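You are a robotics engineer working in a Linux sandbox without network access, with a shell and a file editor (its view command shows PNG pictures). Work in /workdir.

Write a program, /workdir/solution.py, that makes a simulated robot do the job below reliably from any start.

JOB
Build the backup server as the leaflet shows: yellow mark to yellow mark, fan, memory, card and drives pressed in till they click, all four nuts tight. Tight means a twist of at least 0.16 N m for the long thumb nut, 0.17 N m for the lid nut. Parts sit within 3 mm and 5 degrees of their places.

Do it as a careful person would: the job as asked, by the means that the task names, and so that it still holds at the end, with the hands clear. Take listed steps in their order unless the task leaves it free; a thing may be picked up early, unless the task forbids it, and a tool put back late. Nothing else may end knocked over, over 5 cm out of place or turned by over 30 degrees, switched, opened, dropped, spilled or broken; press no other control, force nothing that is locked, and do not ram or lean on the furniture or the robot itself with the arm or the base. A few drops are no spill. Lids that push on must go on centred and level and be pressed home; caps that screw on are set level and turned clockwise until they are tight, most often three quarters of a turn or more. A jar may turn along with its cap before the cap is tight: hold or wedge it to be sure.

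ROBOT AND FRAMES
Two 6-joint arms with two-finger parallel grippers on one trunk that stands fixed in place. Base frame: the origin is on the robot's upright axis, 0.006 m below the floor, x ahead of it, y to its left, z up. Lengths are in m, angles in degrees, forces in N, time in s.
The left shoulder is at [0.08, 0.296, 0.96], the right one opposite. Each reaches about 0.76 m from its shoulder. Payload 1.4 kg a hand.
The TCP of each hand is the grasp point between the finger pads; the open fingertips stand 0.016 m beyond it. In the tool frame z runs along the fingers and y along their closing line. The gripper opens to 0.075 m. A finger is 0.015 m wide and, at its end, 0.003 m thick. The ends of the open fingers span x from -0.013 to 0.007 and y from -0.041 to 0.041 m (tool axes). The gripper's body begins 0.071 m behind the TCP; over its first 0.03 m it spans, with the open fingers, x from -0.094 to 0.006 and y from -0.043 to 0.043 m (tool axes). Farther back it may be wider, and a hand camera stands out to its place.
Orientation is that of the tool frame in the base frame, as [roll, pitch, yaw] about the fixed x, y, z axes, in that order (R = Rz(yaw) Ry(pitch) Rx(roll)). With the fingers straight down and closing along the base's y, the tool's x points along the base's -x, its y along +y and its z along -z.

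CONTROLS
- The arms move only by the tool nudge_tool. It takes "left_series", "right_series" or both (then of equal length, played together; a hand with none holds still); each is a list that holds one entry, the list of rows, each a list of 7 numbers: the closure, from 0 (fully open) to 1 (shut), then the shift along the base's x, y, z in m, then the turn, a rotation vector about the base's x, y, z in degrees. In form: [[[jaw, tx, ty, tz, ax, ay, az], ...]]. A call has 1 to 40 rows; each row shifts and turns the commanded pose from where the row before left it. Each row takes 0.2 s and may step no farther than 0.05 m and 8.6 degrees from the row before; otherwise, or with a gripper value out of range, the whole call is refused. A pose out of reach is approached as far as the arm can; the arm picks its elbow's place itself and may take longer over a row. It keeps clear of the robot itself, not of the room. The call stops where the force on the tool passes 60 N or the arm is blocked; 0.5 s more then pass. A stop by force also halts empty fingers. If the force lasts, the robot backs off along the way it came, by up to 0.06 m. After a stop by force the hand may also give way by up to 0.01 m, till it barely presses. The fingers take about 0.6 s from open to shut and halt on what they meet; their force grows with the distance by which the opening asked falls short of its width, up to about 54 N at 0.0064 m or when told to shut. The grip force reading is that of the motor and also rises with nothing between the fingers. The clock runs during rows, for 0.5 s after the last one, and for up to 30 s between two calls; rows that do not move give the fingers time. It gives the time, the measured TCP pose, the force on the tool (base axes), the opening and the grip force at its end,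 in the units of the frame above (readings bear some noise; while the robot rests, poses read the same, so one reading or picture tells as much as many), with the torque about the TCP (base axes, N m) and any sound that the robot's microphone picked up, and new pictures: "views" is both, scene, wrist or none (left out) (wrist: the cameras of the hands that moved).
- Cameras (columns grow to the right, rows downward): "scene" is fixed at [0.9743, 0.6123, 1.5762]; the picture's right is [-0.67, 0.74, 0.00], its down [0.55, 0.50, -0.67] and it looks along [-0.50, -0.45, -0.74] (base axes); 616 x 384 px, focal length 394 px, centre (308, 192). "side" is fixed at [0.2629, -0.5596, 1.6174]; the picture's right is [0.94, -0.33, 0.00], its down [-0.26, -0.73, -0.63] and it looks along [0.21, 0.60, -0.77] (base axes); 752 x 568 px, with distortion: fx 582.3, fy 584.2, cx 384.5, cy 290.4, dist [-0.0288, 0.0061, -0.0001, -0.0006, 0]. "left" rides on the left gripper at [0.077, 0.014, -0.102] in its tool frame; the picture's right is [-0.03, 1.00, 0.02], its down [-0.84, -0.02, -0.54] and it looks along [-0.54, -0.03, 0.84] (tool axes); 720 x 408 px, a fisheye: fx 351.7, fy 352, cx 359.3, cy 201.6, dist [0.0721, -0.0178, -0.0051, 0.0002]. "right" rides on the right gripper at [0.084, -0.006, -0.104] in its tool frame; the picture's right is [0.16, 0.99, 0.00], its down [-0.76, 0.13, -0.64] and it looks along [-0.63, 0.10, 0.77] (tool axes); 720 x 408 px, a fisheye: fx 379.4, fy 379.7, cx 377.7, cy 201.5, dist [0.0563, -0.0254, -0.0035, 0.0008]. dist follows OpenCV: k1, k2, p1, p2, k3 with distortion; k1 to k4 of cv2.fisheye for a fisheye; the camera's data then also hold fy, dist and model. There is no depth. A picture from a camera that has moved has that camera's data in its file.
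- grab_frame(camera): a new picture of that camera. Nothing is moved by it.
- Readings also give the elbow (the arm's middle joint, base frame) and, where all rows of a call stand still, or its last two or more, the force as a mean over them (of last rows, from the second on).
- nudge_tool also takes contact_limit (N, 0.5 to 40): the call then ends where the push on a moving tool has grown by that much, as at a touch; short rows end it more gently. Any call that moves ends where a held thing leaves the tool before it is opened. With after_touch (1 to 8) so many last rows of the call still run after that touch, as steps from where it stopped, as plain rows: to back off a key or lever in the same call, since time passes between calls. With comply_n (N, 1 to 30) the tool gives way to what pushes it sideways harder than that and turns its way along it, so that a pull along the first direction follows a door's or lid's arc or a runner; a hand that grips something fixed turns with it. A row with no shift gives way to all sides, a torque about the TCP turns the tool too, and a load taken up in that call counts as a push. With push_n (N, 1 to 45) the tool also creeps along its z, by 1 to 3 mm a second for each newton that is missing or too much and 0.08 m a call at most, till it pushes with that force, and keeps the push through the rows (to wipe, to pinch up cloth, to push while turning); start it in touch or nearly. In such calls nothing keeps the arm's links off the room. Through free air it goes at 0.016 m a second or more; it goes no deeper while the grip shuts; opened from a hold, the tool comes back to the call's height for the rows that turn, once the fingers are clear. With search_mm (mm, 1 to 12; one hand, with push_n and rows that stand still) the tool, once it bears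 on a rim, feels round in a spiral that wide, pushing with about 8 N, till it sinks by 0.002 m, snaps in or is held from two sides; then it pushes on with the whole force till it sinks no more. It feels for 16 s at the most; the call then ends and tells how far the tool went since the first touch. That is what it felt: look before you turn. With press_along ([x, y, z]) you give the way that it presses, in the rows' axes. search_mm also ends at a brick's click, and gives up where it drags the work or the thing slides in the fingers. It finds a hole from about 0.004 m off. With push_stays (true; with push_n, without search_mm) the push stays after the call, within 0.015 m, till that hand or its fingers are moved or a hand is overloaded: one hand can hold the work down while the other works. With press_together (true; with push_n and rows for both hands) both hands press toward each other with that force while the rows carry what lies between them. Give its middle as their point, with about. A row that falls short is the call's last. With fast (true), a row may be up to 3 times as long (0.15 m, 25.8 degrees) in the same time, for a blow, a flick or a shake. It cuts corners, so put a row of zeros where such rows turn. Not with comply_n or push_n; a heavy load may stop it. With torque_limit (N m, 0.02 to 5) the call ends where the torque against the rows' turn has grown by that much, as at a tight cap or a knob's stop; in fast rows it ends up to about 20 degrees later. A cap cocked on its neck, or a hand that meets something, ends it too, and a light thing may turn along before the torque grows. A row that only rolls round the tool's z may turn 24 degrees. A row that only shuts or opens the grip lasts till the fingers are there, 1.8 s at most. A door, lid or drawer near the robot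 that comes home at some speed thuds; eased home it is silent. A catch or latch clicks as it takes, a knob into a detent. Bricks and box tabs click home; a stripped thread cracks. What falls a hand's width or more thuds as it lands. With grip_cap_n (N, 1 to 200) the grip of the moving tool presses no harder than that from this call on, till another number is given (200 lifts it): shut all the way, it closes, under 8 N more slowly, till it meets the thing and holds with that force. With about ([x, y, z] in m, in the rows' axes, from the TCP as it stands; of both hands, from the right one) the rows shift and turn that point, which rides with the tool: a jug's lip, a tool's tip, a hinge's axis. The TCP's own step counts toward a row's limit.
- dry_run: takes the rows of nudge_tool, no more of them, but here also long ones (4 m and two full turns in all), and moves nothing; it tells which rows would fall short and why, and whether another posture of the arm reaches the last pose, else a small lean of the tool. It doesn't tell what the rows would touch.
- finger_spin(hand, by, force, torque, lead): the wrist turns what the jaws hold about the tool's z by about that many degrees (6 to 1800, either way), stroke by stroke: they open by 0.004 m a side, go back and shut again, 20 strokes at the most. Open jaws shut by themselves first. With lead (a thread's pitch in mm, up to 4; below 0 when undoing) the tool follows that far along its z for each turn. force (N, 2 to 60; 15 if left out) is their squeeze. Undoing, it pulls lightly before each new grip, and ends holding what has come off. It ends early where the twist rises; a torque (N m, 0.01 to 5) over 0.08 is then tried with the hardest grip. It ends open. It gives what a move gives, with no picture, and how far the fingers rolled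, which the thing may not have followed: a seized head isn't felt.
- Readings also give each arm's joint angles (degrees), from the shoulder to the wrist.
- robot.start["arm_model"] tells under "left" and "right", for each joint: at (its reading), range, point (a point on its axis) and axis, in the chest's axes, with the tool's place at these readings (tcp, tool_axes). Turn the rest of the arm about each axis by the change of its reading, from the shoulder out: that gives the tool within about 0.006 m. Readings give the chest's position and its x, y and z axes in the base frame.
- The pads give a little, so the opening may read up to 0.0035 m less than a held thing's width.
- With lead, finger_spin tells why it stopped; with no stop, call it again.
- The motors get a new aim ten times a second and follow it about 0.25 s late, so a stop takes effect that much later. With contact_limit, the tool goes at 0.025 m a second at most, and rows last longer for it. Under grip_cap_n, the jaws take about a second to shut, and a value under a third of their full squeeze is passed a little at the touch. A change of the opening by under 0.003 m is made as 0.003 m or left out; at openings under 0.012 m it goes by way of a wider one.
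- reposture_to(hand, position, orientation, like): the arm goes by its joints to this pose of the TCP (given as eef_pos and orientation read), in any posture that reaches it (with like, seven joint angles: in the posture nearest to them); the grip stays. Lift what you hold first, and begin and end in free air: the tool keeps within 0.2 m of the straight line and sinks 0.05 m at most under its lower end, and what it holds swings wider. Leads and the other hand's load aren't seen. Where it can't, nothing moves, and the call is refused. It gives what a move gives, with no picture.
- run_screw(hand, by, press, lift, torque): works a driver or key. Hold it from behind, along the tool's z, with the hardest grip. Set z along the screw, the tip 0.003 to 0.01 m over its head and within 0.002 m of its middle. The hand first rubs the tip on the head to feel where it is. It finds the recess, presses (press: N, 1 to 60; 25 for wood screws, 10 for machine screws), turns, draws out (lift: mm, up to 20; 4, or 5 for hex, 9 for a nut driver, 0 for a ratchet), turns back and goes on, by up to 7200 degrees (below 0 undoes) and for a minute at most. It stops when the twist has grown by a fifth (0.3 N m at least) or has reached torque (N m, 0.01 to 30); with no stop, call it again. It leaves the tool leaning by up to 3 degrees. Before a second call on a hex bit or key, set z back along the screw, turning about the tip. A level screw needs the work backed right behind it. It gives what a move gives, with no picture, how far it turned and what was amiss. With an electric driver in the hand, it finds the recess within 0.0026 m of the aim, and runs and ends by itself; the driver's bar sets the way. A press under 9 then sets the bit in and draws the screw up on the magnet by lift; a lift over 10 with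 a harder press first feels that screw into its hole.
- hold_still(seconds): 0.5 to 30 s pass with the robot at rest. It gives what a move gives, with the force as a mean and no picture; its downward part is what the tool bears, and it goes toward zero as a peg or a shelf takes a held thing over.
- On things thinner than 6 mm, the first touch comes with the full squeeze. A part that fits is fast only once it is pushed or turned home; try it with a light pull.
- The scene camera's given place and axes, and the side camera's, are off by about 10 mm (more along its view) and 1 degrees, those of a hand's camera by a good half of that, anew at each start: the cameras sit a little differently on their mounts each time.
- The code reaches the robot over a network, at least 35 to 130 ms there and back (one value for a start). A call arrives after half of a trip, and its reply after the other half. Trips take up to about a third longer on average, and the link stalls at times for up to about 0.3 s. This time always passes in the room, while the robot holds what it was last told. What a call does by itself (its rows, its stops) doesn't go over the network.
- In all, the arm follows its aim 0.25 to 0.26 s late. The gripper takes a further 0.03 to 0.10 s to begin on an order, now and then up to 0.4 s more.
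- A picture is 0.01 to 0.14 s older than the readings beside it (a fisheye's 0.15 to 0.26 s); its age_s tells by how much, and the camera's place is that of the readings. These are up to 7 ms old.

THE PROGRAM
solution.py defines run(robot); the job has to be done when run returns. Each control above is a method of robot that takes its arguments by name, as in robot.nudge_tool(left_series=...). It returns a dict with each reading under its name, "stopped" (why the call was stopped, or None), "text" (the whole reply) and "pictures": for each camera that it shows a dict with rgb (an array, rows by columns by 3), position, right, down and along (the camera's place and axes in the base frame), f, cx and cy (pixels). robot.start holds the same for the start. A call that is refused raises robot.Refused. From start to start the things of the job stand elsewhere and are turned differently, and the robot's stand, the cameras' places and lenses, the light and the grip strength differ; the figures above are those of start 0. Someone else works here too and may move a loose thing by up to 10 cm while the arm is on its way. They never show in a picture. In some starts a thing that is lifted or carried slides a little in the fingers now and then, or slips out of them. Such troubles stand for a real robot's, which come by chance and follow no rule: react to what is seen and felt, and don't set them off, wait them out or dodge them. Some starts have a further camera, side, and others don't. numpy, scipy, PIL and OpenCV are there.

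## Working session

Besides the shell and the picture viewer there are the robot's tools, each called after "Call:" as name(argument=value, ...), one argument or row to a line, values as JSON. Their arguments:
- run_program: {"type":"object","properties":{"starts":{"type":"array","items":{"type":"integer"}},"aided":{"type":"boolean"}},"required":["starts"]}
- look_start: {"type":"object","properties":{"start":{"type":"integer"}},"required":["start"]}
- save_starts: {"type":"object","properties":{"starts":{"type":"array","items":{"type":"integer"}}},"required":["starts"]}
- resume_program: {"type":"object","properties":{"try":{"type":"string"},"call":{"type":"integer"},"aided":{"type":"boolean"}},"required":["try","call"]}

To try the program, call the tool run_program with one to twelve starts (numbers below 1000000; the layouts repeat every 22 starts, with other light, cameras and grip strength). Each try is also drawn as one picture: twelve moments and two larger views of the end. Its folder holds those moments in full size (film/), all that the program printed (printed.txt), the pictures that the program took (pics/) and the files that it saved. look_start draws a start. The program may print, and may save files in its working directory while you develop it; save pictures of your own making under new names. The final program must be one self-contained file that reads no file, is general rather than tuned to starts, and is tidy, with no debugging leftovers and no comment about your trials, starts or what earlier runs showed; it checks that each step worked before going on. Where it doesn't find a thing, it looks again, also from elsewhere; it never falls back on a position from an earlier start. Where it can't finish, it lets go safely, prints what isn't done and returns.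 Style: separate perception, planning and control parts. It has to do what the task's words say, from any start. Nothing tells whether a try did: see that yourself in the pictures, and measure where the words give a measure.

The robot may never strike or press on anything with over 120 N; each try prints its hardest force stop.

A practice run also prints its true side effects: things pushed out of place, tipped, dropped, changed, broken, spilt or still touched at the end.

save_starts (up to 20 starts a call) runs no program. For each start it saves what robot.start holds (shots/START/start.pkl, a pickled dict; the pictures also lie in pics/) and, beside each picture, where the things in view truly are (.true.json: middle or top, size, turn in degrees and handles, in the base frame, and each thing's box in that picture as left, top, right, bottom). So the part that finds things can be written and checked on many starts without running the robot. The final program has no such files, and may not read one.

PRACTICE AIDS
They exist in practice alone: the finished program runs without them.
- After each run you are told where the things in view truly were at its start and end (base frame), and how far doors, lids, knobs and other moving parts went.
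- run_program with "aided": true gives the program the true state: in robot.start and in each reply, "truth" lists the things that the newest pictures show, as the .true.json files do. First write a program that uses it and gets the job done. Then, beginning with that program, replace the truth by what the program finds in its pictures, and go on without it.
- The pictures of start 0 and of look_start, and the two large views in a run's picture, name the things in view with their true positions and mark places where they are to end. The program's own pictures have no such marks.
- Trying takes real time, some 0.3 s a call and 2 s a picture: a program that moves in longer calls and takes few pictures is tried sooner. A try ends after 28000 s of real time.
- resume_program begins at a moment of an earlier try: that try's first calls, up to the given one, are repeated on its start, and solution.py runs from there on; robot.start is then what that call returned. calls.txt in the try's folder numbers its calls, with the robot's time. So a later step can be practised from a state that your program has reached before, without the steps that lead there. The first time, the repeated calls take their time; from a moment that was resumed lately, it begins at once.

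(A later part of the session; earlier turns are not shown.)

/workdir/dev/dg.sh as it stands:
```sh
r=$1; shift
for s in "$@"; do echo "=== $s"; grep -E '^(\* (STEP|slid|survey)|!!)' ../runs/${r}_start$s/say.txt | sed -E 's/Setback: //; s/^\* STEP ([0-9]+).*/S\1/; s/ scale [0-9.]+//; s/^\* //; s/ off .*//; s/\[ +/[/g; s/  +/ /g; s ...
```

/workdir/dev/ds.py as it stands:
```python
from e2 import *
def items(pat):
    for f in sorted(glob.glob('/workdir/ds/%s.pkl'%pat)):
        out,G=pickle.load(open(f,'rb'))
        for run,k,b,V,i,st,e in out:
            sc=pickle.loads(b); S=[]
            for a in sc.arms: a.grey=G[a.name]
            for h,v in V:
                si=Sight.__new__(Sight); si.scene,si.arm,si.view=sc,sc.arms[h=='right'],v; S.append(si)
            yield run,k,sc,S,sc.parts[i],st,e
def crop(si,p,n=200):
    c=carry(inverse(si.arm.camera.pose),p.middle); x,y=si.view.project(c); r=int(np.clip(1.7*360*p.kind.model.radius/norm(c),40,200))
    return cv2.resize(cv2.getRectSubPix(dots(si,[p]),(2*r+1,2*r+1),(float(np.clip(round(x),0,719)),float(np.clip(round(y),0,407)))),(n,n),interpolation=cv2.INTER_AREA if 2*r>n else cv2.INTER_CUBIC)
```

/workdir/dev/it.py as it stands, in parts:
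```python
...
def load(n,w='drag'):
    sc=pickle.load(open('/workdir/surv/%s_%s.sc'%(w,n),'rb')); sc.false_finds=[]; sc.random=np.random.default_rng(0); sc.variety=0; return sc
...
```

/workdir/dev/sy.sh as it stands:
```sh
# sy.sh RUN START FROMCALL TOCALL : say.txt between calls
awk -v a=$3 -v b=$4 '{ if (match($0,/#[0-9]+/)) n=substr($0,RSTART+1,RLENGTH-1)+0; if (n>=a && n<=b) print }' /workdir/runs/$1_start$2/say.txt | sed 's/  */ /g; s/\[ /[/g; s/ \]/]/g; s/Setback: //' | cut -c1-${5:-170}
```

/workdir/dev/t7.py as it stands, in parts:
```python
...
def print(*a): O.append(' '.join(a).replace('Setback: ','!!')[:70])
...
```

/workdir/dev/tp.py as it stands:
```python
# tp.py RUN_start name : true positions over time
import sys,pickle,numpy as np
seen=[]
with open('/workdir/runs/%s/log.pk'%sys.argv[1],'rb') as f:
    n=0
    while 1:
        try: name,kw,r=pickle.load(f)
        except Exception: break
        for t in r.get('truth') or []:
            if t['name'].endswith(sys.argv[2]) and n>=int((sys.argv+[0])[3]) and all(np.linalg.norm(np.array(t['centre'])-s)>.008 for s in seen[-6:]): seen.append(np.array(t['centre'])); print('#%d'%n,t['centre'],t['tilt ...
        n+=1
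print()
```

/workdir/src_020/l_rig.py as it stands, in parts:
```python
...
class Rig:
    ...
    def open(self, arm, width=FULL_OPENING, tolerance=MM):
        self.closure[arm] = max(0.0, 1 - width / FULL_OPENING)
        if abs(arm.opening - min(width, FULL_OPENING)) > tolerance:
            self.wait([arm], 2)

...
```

```bash
cd /workdir/dev; sh dg.sh 020 134 137 145 146 152 153; cat f1.sh
```

```text
=== 134
survey #16 card:None;survey #34;slid #89 frame [0.57 -0.08 136.77] [0.51 -0.09 136.77];slid #143 frame [0.52 -0.09 137.07] [0.47 -0.06 143.07];S0;S1;S2;S3;S4;slid #705 board [0.38 -0.3 -128.62] [0.36 -0.37 -116.62];S5;S6;S7;slid #934 board [0.36 -0.36 -115.71] [0.38 -0.3 -128.62];S8;S9;S5;S6;S7;slid #1122 frame [0.47 -0.05 142.5 ] [0.53 -0.03 -175.5 ];slid #1151 frame [0.53 -0.04 -178.33] [0.47 -0.01 -130.33];slid #1176 frame [0.48 -0.01 -134.67] [0.51 -0.01 -146.67];S10;S11;S12;!! #1504 The server is built.;
=== 137
survey #16 sink:None;survey #34;slid #62 frame [0.51 0.15 -16.45] [0.43 0.08 -4.45];S0;S1;!! REGRIP #131;!! REGRIP #137;S2;S3;S4;slid #648 board [0.51 -0.17 -98.83] [0.39 -0.16 -98.83];S5;S6;S7;slid #969 board [0.39 -0.16 -98.08] [0.51 -0.17 -98.83];slid #988 board [0.51 -0.17 -100.76] [0.42 -0.21 -52.76];S8;!! #990 backup drive is no longer where it was.;survey #1012;S9;!! #1063 no backup drive was within reach.;survey #1085;!! #1085 backup drive cannot be drawn within reach.;survey #1103;!! #1103 backup drive cannot be drawn within reach.;!! #1103 backup drive cannot be drawn within reach.;S5;S6;S7;slid #1129 board [0.42 -0.21 -52.86] [0.51 -0.17 -98.83];S10;S11;!! #1312 lid nut has not stayed in its seat.;!! #1358 lid nut cannot be seen over its seat.;!! #1361 lid nut cannot be put out of way.;!! #1366 stopped in row 9 (left hand): held thing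 left tool.;S12;survey #1385 lid:(15, 2, 0);!! #1482 Not done: backup drive, lid nut.;
=== 145
survey #16;slid #69 frame [0.53 0. -84.52] [0.4 -0.02 -84.52];S0;S1;S2;S3;S4;!! #484 no processor fan was within reach.;survey #506;slid #524 board [0.48 -0.3 -94.27] [0.4 -0.31 -94.27];!! #541 fingers have missed processor fan.;survey #561;!! #735 processor fan does not go into its slot.;slid #810 board [0.42 -0.31 -93.36] [0.48 -0.3 -94.27];S5;S6;S7;slid #973 board [0.47 -0.3 -95.14] [0.43 -0.31 -95.14];S8;S9;S5;S6;S7;slid #1080 board [0.44 -0.3 -93.89] [0.48 -0.3 -94.27];S10;S11;S12;!! #1338 The server is built.;
=== 146
survey #16 board:(14, 0, 0) card:None;survey #34 board:(13, 0, 0);slid #65 frame [0.51 -0.16 135.69] [0.46 -0.14 123.69];S0;S1;S2;S3;S4;slid #550 board [0.34 -0.36 -139.3 ] [0.29 -0.46 -139.3 ];S5;S6;S7;slid #712 board [0.29 -0.46 -139.48] [0.34 -0.36 -139.3 ];S8;S9;S5;S6;S7;S10;S11;S12;!! #929 no lid nut was within reach.;survey #951 board:(17, 0, 0);!! #1195 The server is built.;
=== 152
survey #16;slid #43 frame [0.51 0.16 179.08] [0.46 0.14 179.08];S0;S1;S2;S3;S4;!! #573 no processor fan was within reach.;survey #593 modul:(2, 1, 62);slid #685 board [0.49 -0.12 -85.58] [0.42 -0.1 -97.58];S5;!! #687 memory module has been moved.;S6;S7;slid #906 board [0.43 -0.1 -96.09] [0.49 -0.12 -85.58];slid #924 board [0.48 -0.12 -86.75] [0.41 -0.12 -86.75];S8;S9;S5;S6;S7;slid #1045 board [0.42 -0.12 -85.58] [0.49 -0.12 -85.58];S10;S11;S12;!! #1324 The server is built.;
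=== 153
survey #16 board:(15, 0, 0);!! #45 lid nut is no longer where it was.;survey #65 board:(15, 0, 0);slid #123 frame [0.55 0.07 -92.67] [0.42 0.07 -92.67];S0;S1;S2;S3;S4;S5;!! #747 fingers do not get round memory module.;S6;!! #891 memory module has been moved.;!! #909 fingers have missed memory module.;survey #929 board:(19, 0, 0);!! #945 fingers have missed memory module.;survey #965 board:(18, 0, 0);!! #981 fingers have missed memory module.;S7;slid #1115 board [0.52 -0.21 -92.56] [0.42 -0.24 -92.56];S8;S9;!! REGRIP #1169;S5;S7;slid #1220 board [0.42 -0.23 -91.13] [0.52 -0.21 -92.56];S10;S11;!! REGRIP #1319;!! REGRIP #1326;!! #1525 lid nut does not go into its seat.;!! #1663 Not done: memory module, lid nut.;
# first lines of a fitting: f1.sh RUN START from to nlines
sh sy.sh $1 $2 $3 $4 150 | grep -v 'checkpoint\| look \|twist\|^ miss\|^ width' | sed 's/^ was \[[^]]*\] est/ e/; s/ true / t/' | head -${5:-16}
```

```bash
cd /workdir/dev; sh f1.sh 020 137 115 140 14; echo; python tp.py 020_start137 "backup drive" | cut -c1-600; sh f1.sh 020 137 1240 1366 40
```

```text
 lift 0 27
!! REGRIP #131
 lift 0 19
!! REGRIP #137
 lift 0 25

#0 [0.596, -0.165, 0.784] 0; #0 [0.657, -0.16, 0.784] 0; #640 [0.483, -0.151, 0.784] 0; #640 [0.544, -0.146, 0.784] 0; #961 [0.588, -0.17, 0.784] 0; #961 [0.649, -0.166, 0.784] 0; #965 [0.708, -0.176, 0.746] 90; #979 [0.547, -0.176, 0.784] 0; #980 [0.465, -0.149, 0.784] 0; #1028 [0.458, -0.143, 0.811] 1; #1030 [0.513, 0.065, 0.838] 1; #1034 [0.514, 0.059, 0.831] 0; #1038 [0.514, 0.062, 0.823] 0; #1038 [0.708, -0.176, 0.746] 90; #1054 [0.515, 0.06, 0.81] 1; #1055 [0.515, 0.06, 0.801] 1; #1056 [0.515, 0.06, 0.789] 1; #1328 [0.51, 0.069, 0.792] 1; #1338 [0.506, 0.067, 0.807] 6; #1353 [0.536, 0.08
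!! #1312 the lid nut has not stayed in its seat.
* pick #1314 nut l(lean 20 off 2 wedge 0) slant 19
 lift 0 7
 in hand [-0.6 -0. -0.4 2.8 -0.9 -0.8]
 vantage True el 22 d 0.34 apart 114 cpu 0.1
 e [0.6 -1.1 -1.3 -5.1 2.5 0.9] t[-0.8 0.3 0.6 39. 0.]
 e [0.4 -2. 3.3 -3.7 6.7 1.9] t[-1.2 -2.9 6.5 38. 3.]
 e [-10.2 5.5 19.8 53.9 58.9 11.4] t[-2.7 -4.1 12.5 36. 6.]
 e [-0.8 -2.1 0.2 2.4 20.8 3.5] t[-0.9 0.9 -0.4 37. 0.]
 e [0.5 -0.4 -0.7 11.6 16.9 1.6] t[-0.5 -0.2 -0.4 37. 0.]
 e [24.6 3.2 -16.7 -0.6 23.8 -1.5] t[-0.2 0.4 -0.4 37. 0.]
!! #1358 the lid nut cannot be seen over its seat.
!! #1361 the lid nut cannot be put out of the way.
 #1366 nudge_tool stopped in row 9 (left hand): the held thing left the tool; the commanded pose is now the measured one | 
!! #1366 stopped in row 9 (left hand): the held thing left the tool.
```

```bash
cd /workdir/dev; sh sy.sh 020 153 735 765 150 | grep -v checkpoint | head -14; echo ...; sh sy.sh 020 153 885 950 150 | grep -v checkpoint | head -24; python tp.py 020_start153 "memory module" | cut -c1-500; echo; sh f1.sh 020 153 1305 1525 34
```

```text
 #740 look l:modul 0.87/198 d1.5
!! #747 the fingers do not get round the memory module.
* pick #750 modul r(lean 40 off 31 wedge 0) slant 41
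 #753 look r:frame 0.81/172 d2.4 r:board 0.90/62 d0.5 r:modul 0.94/143 d5.6
 #758 look r:modul 0.95/140 d1.6
 miss [0.4 0.2 -0.3 -0.1 -0.2 -0.1]
 width 6.0/6.8 53.1
 lift 0 30
 #763 look r:modul 0.90/110 d0.3
 in hand [0.4 0.2 -0.5 0.1 0. -0.2]
 vantage True el 23 d 0.29 apart 117 cpu 0.1
...
 #887 look r:frame 0.78/122 d0.7 l:frame 0.75/198 d0.4 r:sink 0.88/80 d0.6 l:sink 0.72/148 d0.8 l:modul 0.87/170 d1.0 r:modul 0.87/128 d0.5
* => modul est 0.2 0.8 1.7 true [-0. 0.4 1.2 0. 2.] click True
* STEP 6 memory module
* pick #887 modul r(lean 10 off 27 wedge 0) slant 14
 #891 look r:board 1.00/111 d1.4 r:modul 0.59/229 d10.3
!! #891 the memory module has been moved.
* pick #893 modul r(lean 98 off 2 wedge 82) slant 18
 #895 look r:board 0.91/70 d1.8 r:modul 0.64/303 d3.2
 #900 look r:modul 0.54/323 d1.6
 miss [1.8 -0.2 1.1 0.1 -0.4 0.1]
!! #909 the fingers have missed the memory module.
* survey #929 scale 1.046 board:(19, 0, 0)
* pick #929 modul r(lean 74 off 2 wedge 74) slant 30
 #932 look r:board 1.00/62 d1.4 r:modul 0.78/189 d0.5
 #936 look r:modul 0.87/239 d1.2
 miss [-0.6 0.9 0.3 0.1 -0.2 0.6]
!! #945 the fingers have missed the memory module.
#0 [0.456, -0.176, 0.764] 4; #0 [0.494, -0.197, 0.764] 9; #510 [0.503, -0.198, 0.761] 47; #762 [0.455, -0.175, 0.794] 9; #764 [0.479, 0.082, 0.806] 1; #767 [0.48, 0.086, 0.786] 1; #786 [0.483, 0.087, 0.777] 1; #869 [0.487, 0.089, 0.791] 1; #907 [0.492, -0.192, 0.762] 35; #908 [0.488, -0.191, 0.755] 71; #979 [0.497, -0.19, 0.755] 69; #1107 [0.412, -0.215, 0.754] 67; #1108 [0.404, -0.214, 0.754] 67; #1109 [0.482, 0.088, 0.771] 2; 

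 lift 0 33
!! REGRIP #1319
 lift 0 31
!! REGRIP #1326
 lift 0 29
 in hand [-5.6 -0.4 8.2 1.3 21.6 -3.]
 vantage True el 22 d 0.29 apart 88 cpu 0.2
 e [8.5 -8.2 27.9 8. 3. 6.8] t[11.5 -10.7 29.1 -27. 19.]
 e [-5.5 15.2 76.2 16. 7.7 -0.6] t[0.7 13.8 71.8 -34. 26.]
 e [-6.8 15.1 76.9 17.6 8.9 0.4] t[-0.3 12.8 71.8 -33. 27.]
 e [-7.5 18.9 103.3 20.6 10.4 1.5] t[-4.1 14.6 99.3 -33. 30.]
 e [-6.2 18.3 96. 20.5 10.2 -0.7] t[-0.3 14.7 90.7 -36. 29.]
 e [-9.2 17.9 89.9 20.3 10.7 -0.1] t[-2.2 14.7 85. -35. 29.]
 e [-9.9 19.1 91.7 20.9 10.7 0.] t[-3.2 15.6 86.9 -35. 29.]
 e [-9. 14.8 88.8 17.5 7.7 5.9] t[-4.1 12.7 84.1 -35. 28.]
 strokes 3 z 128.5 232.2 420.8
 e [31.3 -60.3 421. 55.5 28. 0.7] t[35.3 -66.3 395.3 -18. 70.]
 e [35. -72.5 16. 61. 31. 1.] t[38.3 -76.7 9.1 -18. 69.]
 e [-11.2 15.9 126.6 25.6 12.8 1.] t[-6.9 10.8 119.2 -42. 34.]
 e [-10.1 15. 101.2 23.5 11.8 0.1] t[-6. 11.7 95.5 -43. 31.]
 e [-11.3 16.8 105.1 23.8 11.7 0.2] t[-6.9 12.7 99.3 -43. 31.]
 e [-11.2 15.7 105.6 23.6 12.2 0.1] t[-6. 11.7 100.2 -44. 31.]
 e [-10.1 15.8 95.7 23. 11.9 -0.] t[-5. 11.8 89.8 -44. 30.]
 e [-11.2 18.1 99.1 23.3 11.3 0.1] t[-6. 13.6 94.5 -44. 31.]
 e [-9.5 16. 94.7 22.3 11.5 -0.] t[-4.1 11.8 89.8 -44. 30.]
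 strokes 2 z 209.8 403.8
 e [27.4 -56.1 404.6 55.7 27.7 -0.1] t[31.4 -60.7 380.2 -26. 67.]
 e [22.5 -42.7 21.6 56. 27.9 -0.4] t[26.4 -48.4 15.8 -26. 67.]
 e [-9.7 19. 101.2 22.9 11.9 0.3] t[-5.1 15.6 96.4 -44. 30.]
 e [-8.4 18.5 106.5 22.7 10. 3.] t[-3.2 14.6 102.1 -44. 31.]
 e [-5.2 16.5 90.3 21.5 11.7 0.6] t[-0.3 12.8 86. -49. 28.]
 e [-8. 16.5 110.1 24. 11.5 -0.3] t[-3.1 12.7 104. -49. 30.]
 e [-8.2 20.8 97.5 22.8 11. -0.3] t[-2.3 17.5 92.6 -49. 29.]
 e [-8.8 18.6 97.5 22.2 11.9 -0.6] t[-2.2 15.6 92.6 -49. 29.]
```

```bash
cd /workdir/dev; sh sy.sh 020 153 1296 1345 210 | grep -v checkpoint | head -34; grep -E "^ *13(3[6-9]|4[0-3])\b" ../runs/020_start153/calls.txt | cut -c1-330
```

```text
 #1297 look r:frame 0.89/51 d0.5 l:lid 0.97/182 d0.1 r:lid 0.95/202 d0.6 MISS sink
 was [0.4 0.6 -1.5] est [0.3 0.3 -1. -0.1 -0.1 -0.3] true [0.9 1. 0.3 -180. 0.]
 #1301 look r:frame 0.94/54 d0.4 l:frame 0.84/11 d0.8 l:lid 0.97/231 d1.4 r:lid 0.95/229 d0.9
* => lid est 1.2 -0.7 0.2 true [0.9 1. 0.3 -180. 0.] click False
* STEP 11 lid nut
* pick #1301 nut r(lean 10 off 1 wedge 0) slant 9
 #1304 look r:board 0.99/81 d1.2 r:nut 0.78/98 d2.9
 #1310 look r:nut 0.92/97 d1.0
 miss [-0.4 -0. -1. -0.1 0.1 -0.]
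 width 21.6/22.9 52.7
 lift 0 33
 #1318 look r:nut 0.88/80 d17.5
!! REGRIP #1319
 lift 0 31
 #1325 look r:nut 0.80/84 d15.2
!! REGRIP #1326
 lift 0 29
 #1331 look r:nut 0.76/68 d13.5
 in hand [-5.6 -0.4 8.2 1.3 21.6 -3.]
 vantage True el 22 d 0.29 apart 88 cpu 0.2
 #1334 look r:frame 0.75/28 d2.2 r:lid 0.99/228 d1.5 l:lid 0.99/206 d2.1 r:nut 0.81/89 d7.0 l:nut 0.59/44 d7.5
 was [2.1 0.1 21.8] est [8.5 -8.2 27.9 8. 3. 6.8] true [11.5 -10.7 29.1 -27. 19.]
 #1339 look r:frame 0.60/23 d1.5 r:lid 1.00/113 d4.2 l:lid 0.99/207 d3.8 r:nut 0.97/91 d0.6 l:nut 0.58/38 d4.9
 was [-5.8 13.8 73.8] est [-5.5 15.2 76.2 16. 7.7 -0.6] true [0.7 13.8 71.8 -34. 26.]
 #1344 look r:lid 1.00/117 d3.6 l:lid 0.99/206 d0.4 r:nut 0.95/91 d0.1 l:nut 0.70/44 d3.0 MISS frame
 was [-8.3 14. 78.2] est [-6.8 15.1 76.9 17.6 8.9 0.4] true [-0.3 12.8 71.8 -33. 27.]
1336 2190.1 s nudge_tool
1337 2190.9 s nudge_tool
1338 2191.6 s nudge_tool
1339 2192.4 s nudge_tool
1340 2193.6 s nudge_tool
1341 2194.3 s nudge_tool
1342 2195.1 s nudge_tool
1343 2195.8 s nudge_tool
```

```bash
cd /workdir/dev; sh sy.sh 020 137 1296 1313 190 | grep -v checkpoint | tail -12; grep -E "^ *96[0-6]\b" ../runs/020_start137/calls.txt | cut -c1-200; sh sy.sh 020 137 105 138 170 | grep -v checkpoint | grep -A12 "pick.*sink"; echo; sh sy.sh 020 153 490 520 150 | grep "^\*"; cat rd.py | cut -c1-250
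```

```text
 #1308 look l:lid 0.97/67 d2.4 MISS frame
 #1312 look l:lid 0.99/101 d10.6 l:nut 0.86/95 d8.2 MISS frame
!! #1312 the lid nut has not stayed in its seat.
960 1642.0 s nudge_tool
961 1648.4 s nudge_tool
962 1649.2 s nudge_tool
963 1650.1 s nudge_tool
964 1650.9 s nudge_tool
965 1652.1 s nudge_tool
966 1653.9 s nudge_tool
* pick #114 sink r(lean 40 off 4 wedge -6) slant 40
 #117 look r:board 1.00/27 d0.6 r:sink 0.90/184 d1.7
 #122 look r:sink 0.85/169 d0.8
 miss [-2.3 0.5 0.2 0. 0.5 -0.]
 width 57.0/57.1 49.7
 lift 0 27
 #130 look r:sink 0.88/194 d12.7
!! REGRIP #131
 lift 0 19
 #136 look r:sink 0.77/195 d12.4
!! REGRIP #137
 lift 0 25

* set down #496 [0.42 -0.28 0.75] off [-0. 2. -1.] (4, 89, 88)
* pick #496 nut r(lean 50 off 5 wedge 0) slant 39
# rd.py RUN_start arm from to : readings
import sys,pickle,numpy as np
run,h,a,b=sys.argv[1],{'l':'left','r':'right'}[sys.argv[2]],int(sys.argv[3]),int(sys.argv[4])
with open('/workdir/runs/%s/log.pk'%run,'rb') as f:
    n=0; cmd=None
    while n<=b:
        name,kw,r=pickle.load(f)
        if cmd is None: cmd=np.array(r[h+'_eef_pos'])
        if h+'_series' in kw: cmd=cmd+np.array(kw[h+'_series'][0])[:,1:4].sum(0)
        if n>=a and h+'_series' in kw and 'views' not in kw: print(n,(np.array(kw[h+'_series'][0])[:,1:4].sum(0)*1e3).round(1),(np.array(r[h+'_eef_pos'])*1e3).round(1),r[h+'_ft_force'],r[h+'_wrist_torque'],round(r[h+'_grip_width']*1e3,1))
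        n+=1
```

```bash
cd /workdir/dev; cat > tx.py <<'E'
# tx.py RUN_start arm from to : joint angles and reply heads
import sys,pickle,numpy as np
run,h,a,b=sys.argv[1],{'l':'left','r':'right'}[sys.argv[2]],int(sys.argv[3]),int(sys.argv[4])
with open('/workdir/runs/%s/log.pk'%run,'rb') as f:
    for n in range(b+1):
        name,kw,r=pickle.load(f)
        if n>=a and h+'_series' in kw and 'views' not in kw:
            s=np.array(kw[h+'_series'][0]); print(n,len(s),(s[:,1:].sum(0)*[1e3,1e3,1e3,1,1,1]).round().astype(int),r[h+'_joint angles'],r['text'][:int(sys.argv[5]) if sys.argv[5:] else 0].split('\n')[0])
E
python tx.py 020_start153 r 1331 1341 110; python rd.py 020_start153 r 1314 1326 | cut -c1-110; python q6.py 020 153:1310 153:1318 153:1325 137:130 137:136 137:1312 153:891 153:936 137:967 2>&1 | tail -3; cat q6.py | cut -c1-250
```

```text
1332 12 [ 93 115  96   7 -19  30] [27.5, 61.2, 0.0, 30.9, 78.6, 87.7, -9.9] t: 2180.3
1335 6 [19 11 45  6 -6 -7] [27.1, 60.4, 0.0, 23.0, 79.6, 87.3, -3.7] t: 2189.4
1336 1 [ 0 -1  1  0  0 -1] [26.9, 60.8, 0.0, 20.1, 81.0, 87.3, -3.2] t: 2190.1
1337 1 [-1  0 -8  0  1  0] [26.9, 61.4, 0.0, 21.3, 80.4, 87.4, -3.0] t: 2190.9
1338 1 [0 0 2 0 0 0] [26.7, 63.5, 0.0, 16.7, 82.9, 87.3, -3.0] t: 2191.6
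1340 1 [ 0  3  5  1 -1  1] [26.5, 63.1, 0.0, 16.4, 82.8, 86.9, -3.3] t: 2193.6
1341 1 [-2  3  1  0  0  0] [27.1, 62.9, 0.0, 17.3, 82.8, 86.6, -3.6] t: 2194.3
1314 [-1.  -0.3  1.1] [ 408.2 -186.9  766.7] [-1.3, -0.3, -1.3] [0.0, -0.08, -0.01] 42.0
1315 [-0.9 -0.4  0.9] [ 407.  -187.3  766.6] [1.9, 0.2, 0.5] [0.03, 0.01, -0.01] 42.0
1316 [0. 0. 0.] [ 406.5 -187.4  766.3] [2.7, 1.2, -0.5] [0.01, -0.02, 0.0] 21.6
1317 [-0.4 -0.2 35.9] [ 405.8 -188.   800.3] [5.4, 2.1, -2.7] [0.01, -0.03, -0.02] 21.6
1319 [  0.3   0.3 -33.3] [ 408.3 -186.9  773.6] [0.0, 0.4, 0.8] [-0.01, 0.08, 0.0] 21.6
1320 [0. 0. 0.] [ 407.4 -187.1  771. ] [-0.2, 1.1, 0.5] [0.01, 0.05, -0.02] 22.4
1321 [ 0.   0.4 -3. ] [ 407.3 -185.6  769.6] [0.3, -0.4, 0.6] [0.01, 0.04, 0.06] 22.4
1322 [-0.4 -0.3 -3.2] [ 406.5 -187.4  766.2] [-8.9, -2.5, 1.5] [0.03, -0.04, -0.08] 22.4
1323 [0. 0. 0.] [ 406.8 -187.6  766.3] [1.3, 1.4, 1.4] [-0.03, 0.02, -0.01] 21.8
1324 [ 0.4 -0.3 36.2] [ 405.8 -188.6  797.6] [-1.6, 0.3, -3.1] [0.01, 0.0, 0.02] 21.8
1326 [ -0.1   1.7 -33.2] [ 407.5 -186.4  771.1] [1.0, 1.0, 0.6] [0.01, 0.03, 0.01] 21.8
    track(S,P[0]); t=min((t for t in D.truth if t['name']==P[0].kind.name),key=lambda t:norm(P[0].middle-t['centre'])); print(k,P[0].middle.round(3).tolist(),round(angle_between(P[0].pose[:3,2],Z)),t['centre'],t['tilt'])
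    ~~~~~^^^^^^^^
TypeError: track() missing 1 required positional argument: 'unsteady'
from ds import *
ims=[];L=[]
for a in sys.argv[2:]:
  s,n=a.split(':')
  for k,sc,S in looks('%s_start%s'%(sys.argv[1],s),int(n),int(n)):
    P=[a.load for a in sc.arms if a.load] or [t for t in sc.things if t.found]
    if len(P)==1:
        track(S,P[0]); t=min((t for t in D.truth if t['name']==P[0].kind.name),key=lambda t:norm(P[0].middle-t['centre'])); print(k,P[0].middle.round(3).tolist(),round(angle_between(P[0].pose[:3,2],Z)),t['centre'],t['tilt'])
    for si in S: ims.append(dots(si,P)); L.append(a+si.arm.name[0])
mont(ims,3,s=.7,labels=L)
```

```bash
cd /workdir/dev; sed -i 's/track(S,P\[0\]);/track(S,P[0],False);/' q6.py; python q6.py 020 153:1310 153:1318 153:1325 137:130 137:136 137:1312 153:891 153:936 137:967 2>&1 | tail -5
```

```text
1318 [0.416, -0.181, 0.779] 90 [0.404, -0.185, 0.79] 0
1325 [0.415, -0.182, 0.777] 88 [0.404, -0.186, 0.787] 0
130 [0.715, -0.236, 0.785] 3 [0.712, -0.261, 0.78] 3
136 [0.712, -0.236, 0.775] 3 [0.708, -0.261, 0.772] 3
```

View /workdir/v/a.png

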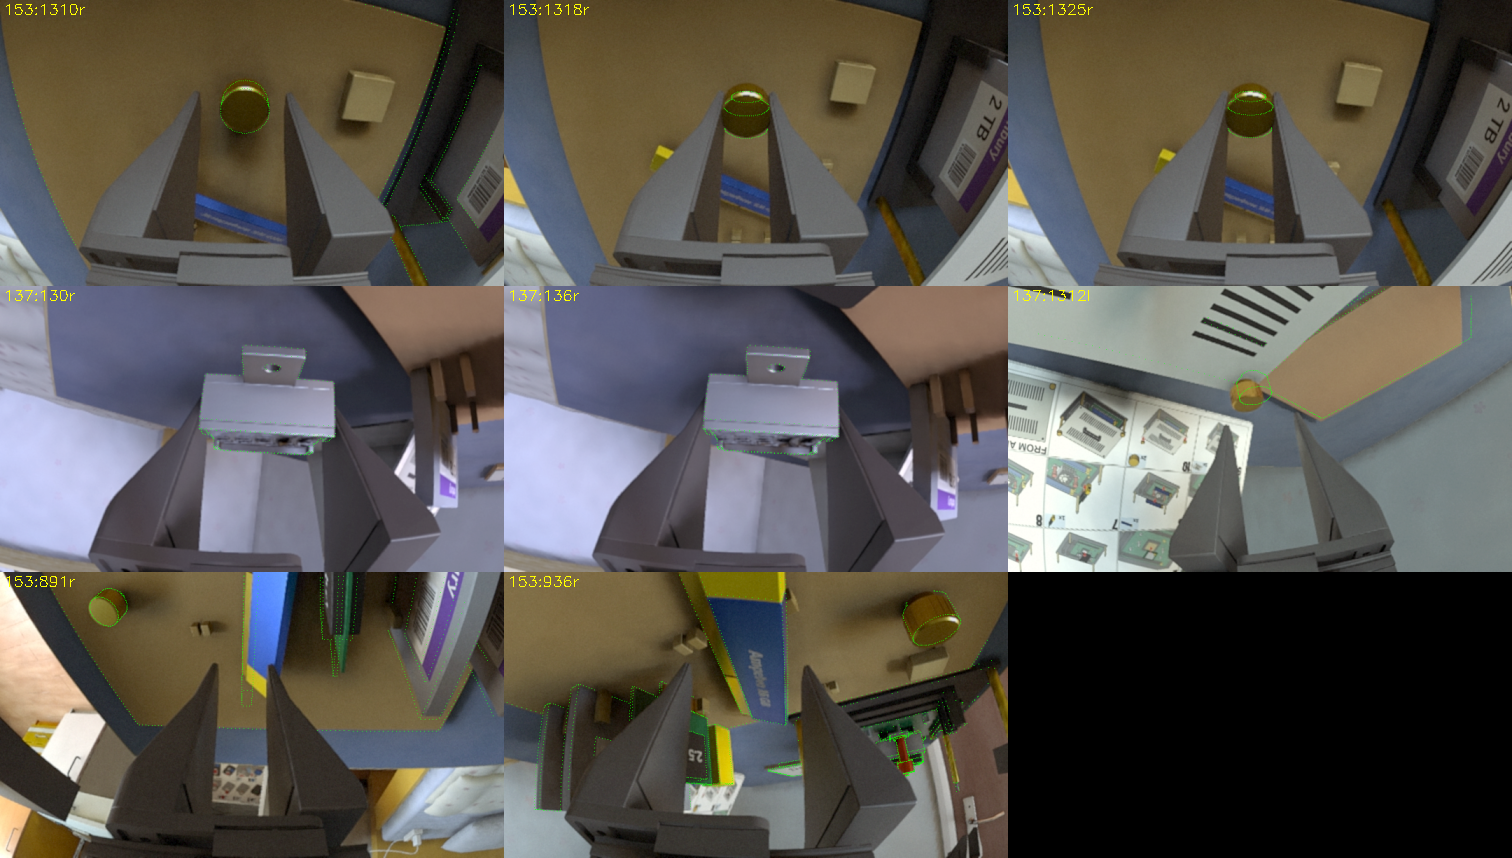

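```bash
cd /workdir/dev; python rd.py 020_start153 r 936 945 | cut -c1-110; python rd.py 020_start153 r 976 981 | cut -c1-110;  sh sy.sh 020 153 496 516 150 | grep -v checkpoint | head; sed -n '/^def parts_board_solids/,/^FRAME/p' ../src/b_models.py; sed -n '/^MEMORY/,/^LID = /p' ../src/b_models.py; python tp.py 020_start137 "parts board" | cut -c1-300; python q6.py 020 153:932 153:936 153:968 153:973 153:499 153:513 | tail -1
```

```text
937 [-0.5  4.4 -4.7] [ 494.1 -197.4  765.7] [4.5, 0.3, 0.5] [0.07, 0.06, 0.04] 55.6
938 [-2.6  2.  -2.1] [ 492.6 -196.3  763.7] [-6.0, -0.3, 2.9] [-0.08, -0.14, -0.12] 55.6
939 [-1.1  0.9 -0.1] [ 492.5 -195.7  763.8] [1.5, 0.3, 0.0] [-0.08, 0.04, -0.05] 55.6
940 [-0.8 -0.6 -0.1] [ 492.3 -195.7  763.9] [0.9, -0.1, 0.8] [-0.07, -0.05, -0.03] 55.6
941 [-0.5 -0.7 -0.2] [ 491.2 -195.5  764.1] [-2.0, -0.3, 0.9] [-0.06, -0.05, -0.03] 55.6
942 [0. 0. 0.] [ 491.6 -194.2  767.4] [-2.4, 0.2, 5.2] [-0.02, 0.02, -0.01] 24.6
943 [0. 0. 0.] [ 490.7 -194.1  767.6] [-4.5, -0.9, 1.8] [0.02, -0.05, 0.01] 50.6
944 [ -6.7 -17.6  36.8] [ 478.7 -212.3  792.8] [-0.3, -0.3, -1.0] [-0.04, -0.03, -0.02] 50.6
945 [ 5.6 -1.4  7.9] [ 484.3 -211.8  803.3] [1.6, 0.1, -0.8] [0.01, 0.04, 0.02] 50.6
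976 [-1.3 -1.  -1.2] [ 489.3 -191.   764.6] [-1.5, 0.2, 2.8] [-0.05, 0.01, -0.05] 55.6
977 [-1.3 -1.1 -1.4] [ 490.1 -190.6  764.2] [2.7, -1.1, 2.9] [-0.18, -0.1, -0.11] 55.6
978 [0. 0. 0.] [ 489.8 -187.5  768.7] [-3.0, -0.9, 4.4] [-0.08, -0.02, -0.03] 24.8
979 [0. 0. 0.] [ 487.3 -189.5  764.2] [-2.5, -1.2, 2.7] [-0.02, -0.11, -0.02] 50.8
980 [ -3.3 -11.5  37. ] [ 479.2 -202.1  789.5] [0.2, 0.4, -1.7] [0.02, 0.0, -0.04] 50.8
981 [ 6.7 -0.3 12. ] [ 485.4 -202.1  801.4] [-0.5, 0.1, -4.1] [0.01, -0.08, 0.06] 50.8
 #496 look r:nut 0.84/137 d2.6
* set down #496 [0.42 -0.28 0.75] off [-0. 2. -1.] (4, 89, 88)
* pick #496 nut r(lean 50 off 5 wedge 0) slant 39
 #498 look r:board 0.74/98 d0.6 r:nut 0.84/148 d1.1
 #504 look r:nut 0.71/147 d3.0
 miss [0.1 1.1 1.9 0.4 -0.1 -0.]
 width 17.6/18.7 53.2
 lift 0 20
 #512 look r:nut 0.72/147 d1.3
 in hand [-1.9 0.7 1.8 -0.9 -2. 0.8]
def parts_board_solids():
    solids = [box(120, 150, (0, 8), WOOD), box((-95, -73), (-117, -95), (8, 16), WOOD, plain=True)]
    racks = (-40, 45, 1.2, 6), (0, 45, 1.2, 6), (40, 12, 1.3, 8), (82, 35, 5.4, 20), (124, 35, 5.4, 20)
    for (y, span, gap, height), a, b in pairs(racks, SIDES, SIDES):
        x = -35 + a * span
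        solids.append(box((x - 4, x + 4), (y + b * gap, y + b * (gap + 4.3)), (8, 8 + height), WOOD, plain=True))
    return solids


ANY_TURN = range(0, 360, 20)
FRAME = Kind('server frame', frame_solids(), spacing=2.5,
MEMORY = Kind('memory module', [box(66.5, 0.75, (0, 9), GOLD), box((-52, 66.3), 3.15, (9, 33), BLUE),
                                box((-66.3, -52), 3.15, (9, 33), YELLOW)],
              pinches=[*(((x, 0, 22), 6.5, Y, [9], abs(x) / 30) for x in (0, -24, 24, -54, 54)), ((0, 0, 16.5), 33, Z, [2], 3)])
CARD = Kind('network card', [box(0.8, 20, (0, 10.5), GOLD), box(0.8, (-24, 40.1), (10.5, 55.1), GREEN),
                             box(6, (-12, 22), (26.4, 53), BLACK), box(6.9, (-40.1, -24), (16.1, 55), YELLOW)],
            pinches=[((0, 2, 44), 12, X, [11]), ((0, -33, 36), 14, X, [6], 1.5), ((0, -33, 35.5), 39, Z, [4], 2)],
            spacing=1.5)
DRIVE = Kind('backup drive', [box(4.75, 50.2, (0, 70), GREY), box(4.85, 35.2, (27.8, 53.3), WHITE),
                              box(4.85, 35.2, (53.3, 63.1), PURPLE)],
             (0, 180), [((0, y, 58), 9.5, X, [12, 4], abs(y) / 20) for y in (0, -36, 36)])
LID = Kind('server lid', lid_solids(), (0, 180), [((x, 0, 23), 13, Y, [11], abs(x) / 8) for x in (0, -36, 36)], spacing=4)
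#0 [0.508, -0.184, 0.755] 0; #640 [0.394, -0.17, 0.755] 0; #961 [0.499, -0.186, 0.755] 0; #979 [0.469, -0.222, 0.755] 0; #980 [0.415, -0.224, 0.755] 0; #1120 [0.451, -0.205, 0.755] 0; #1125 [0.507, -0.176, 0.755] 0; 
```

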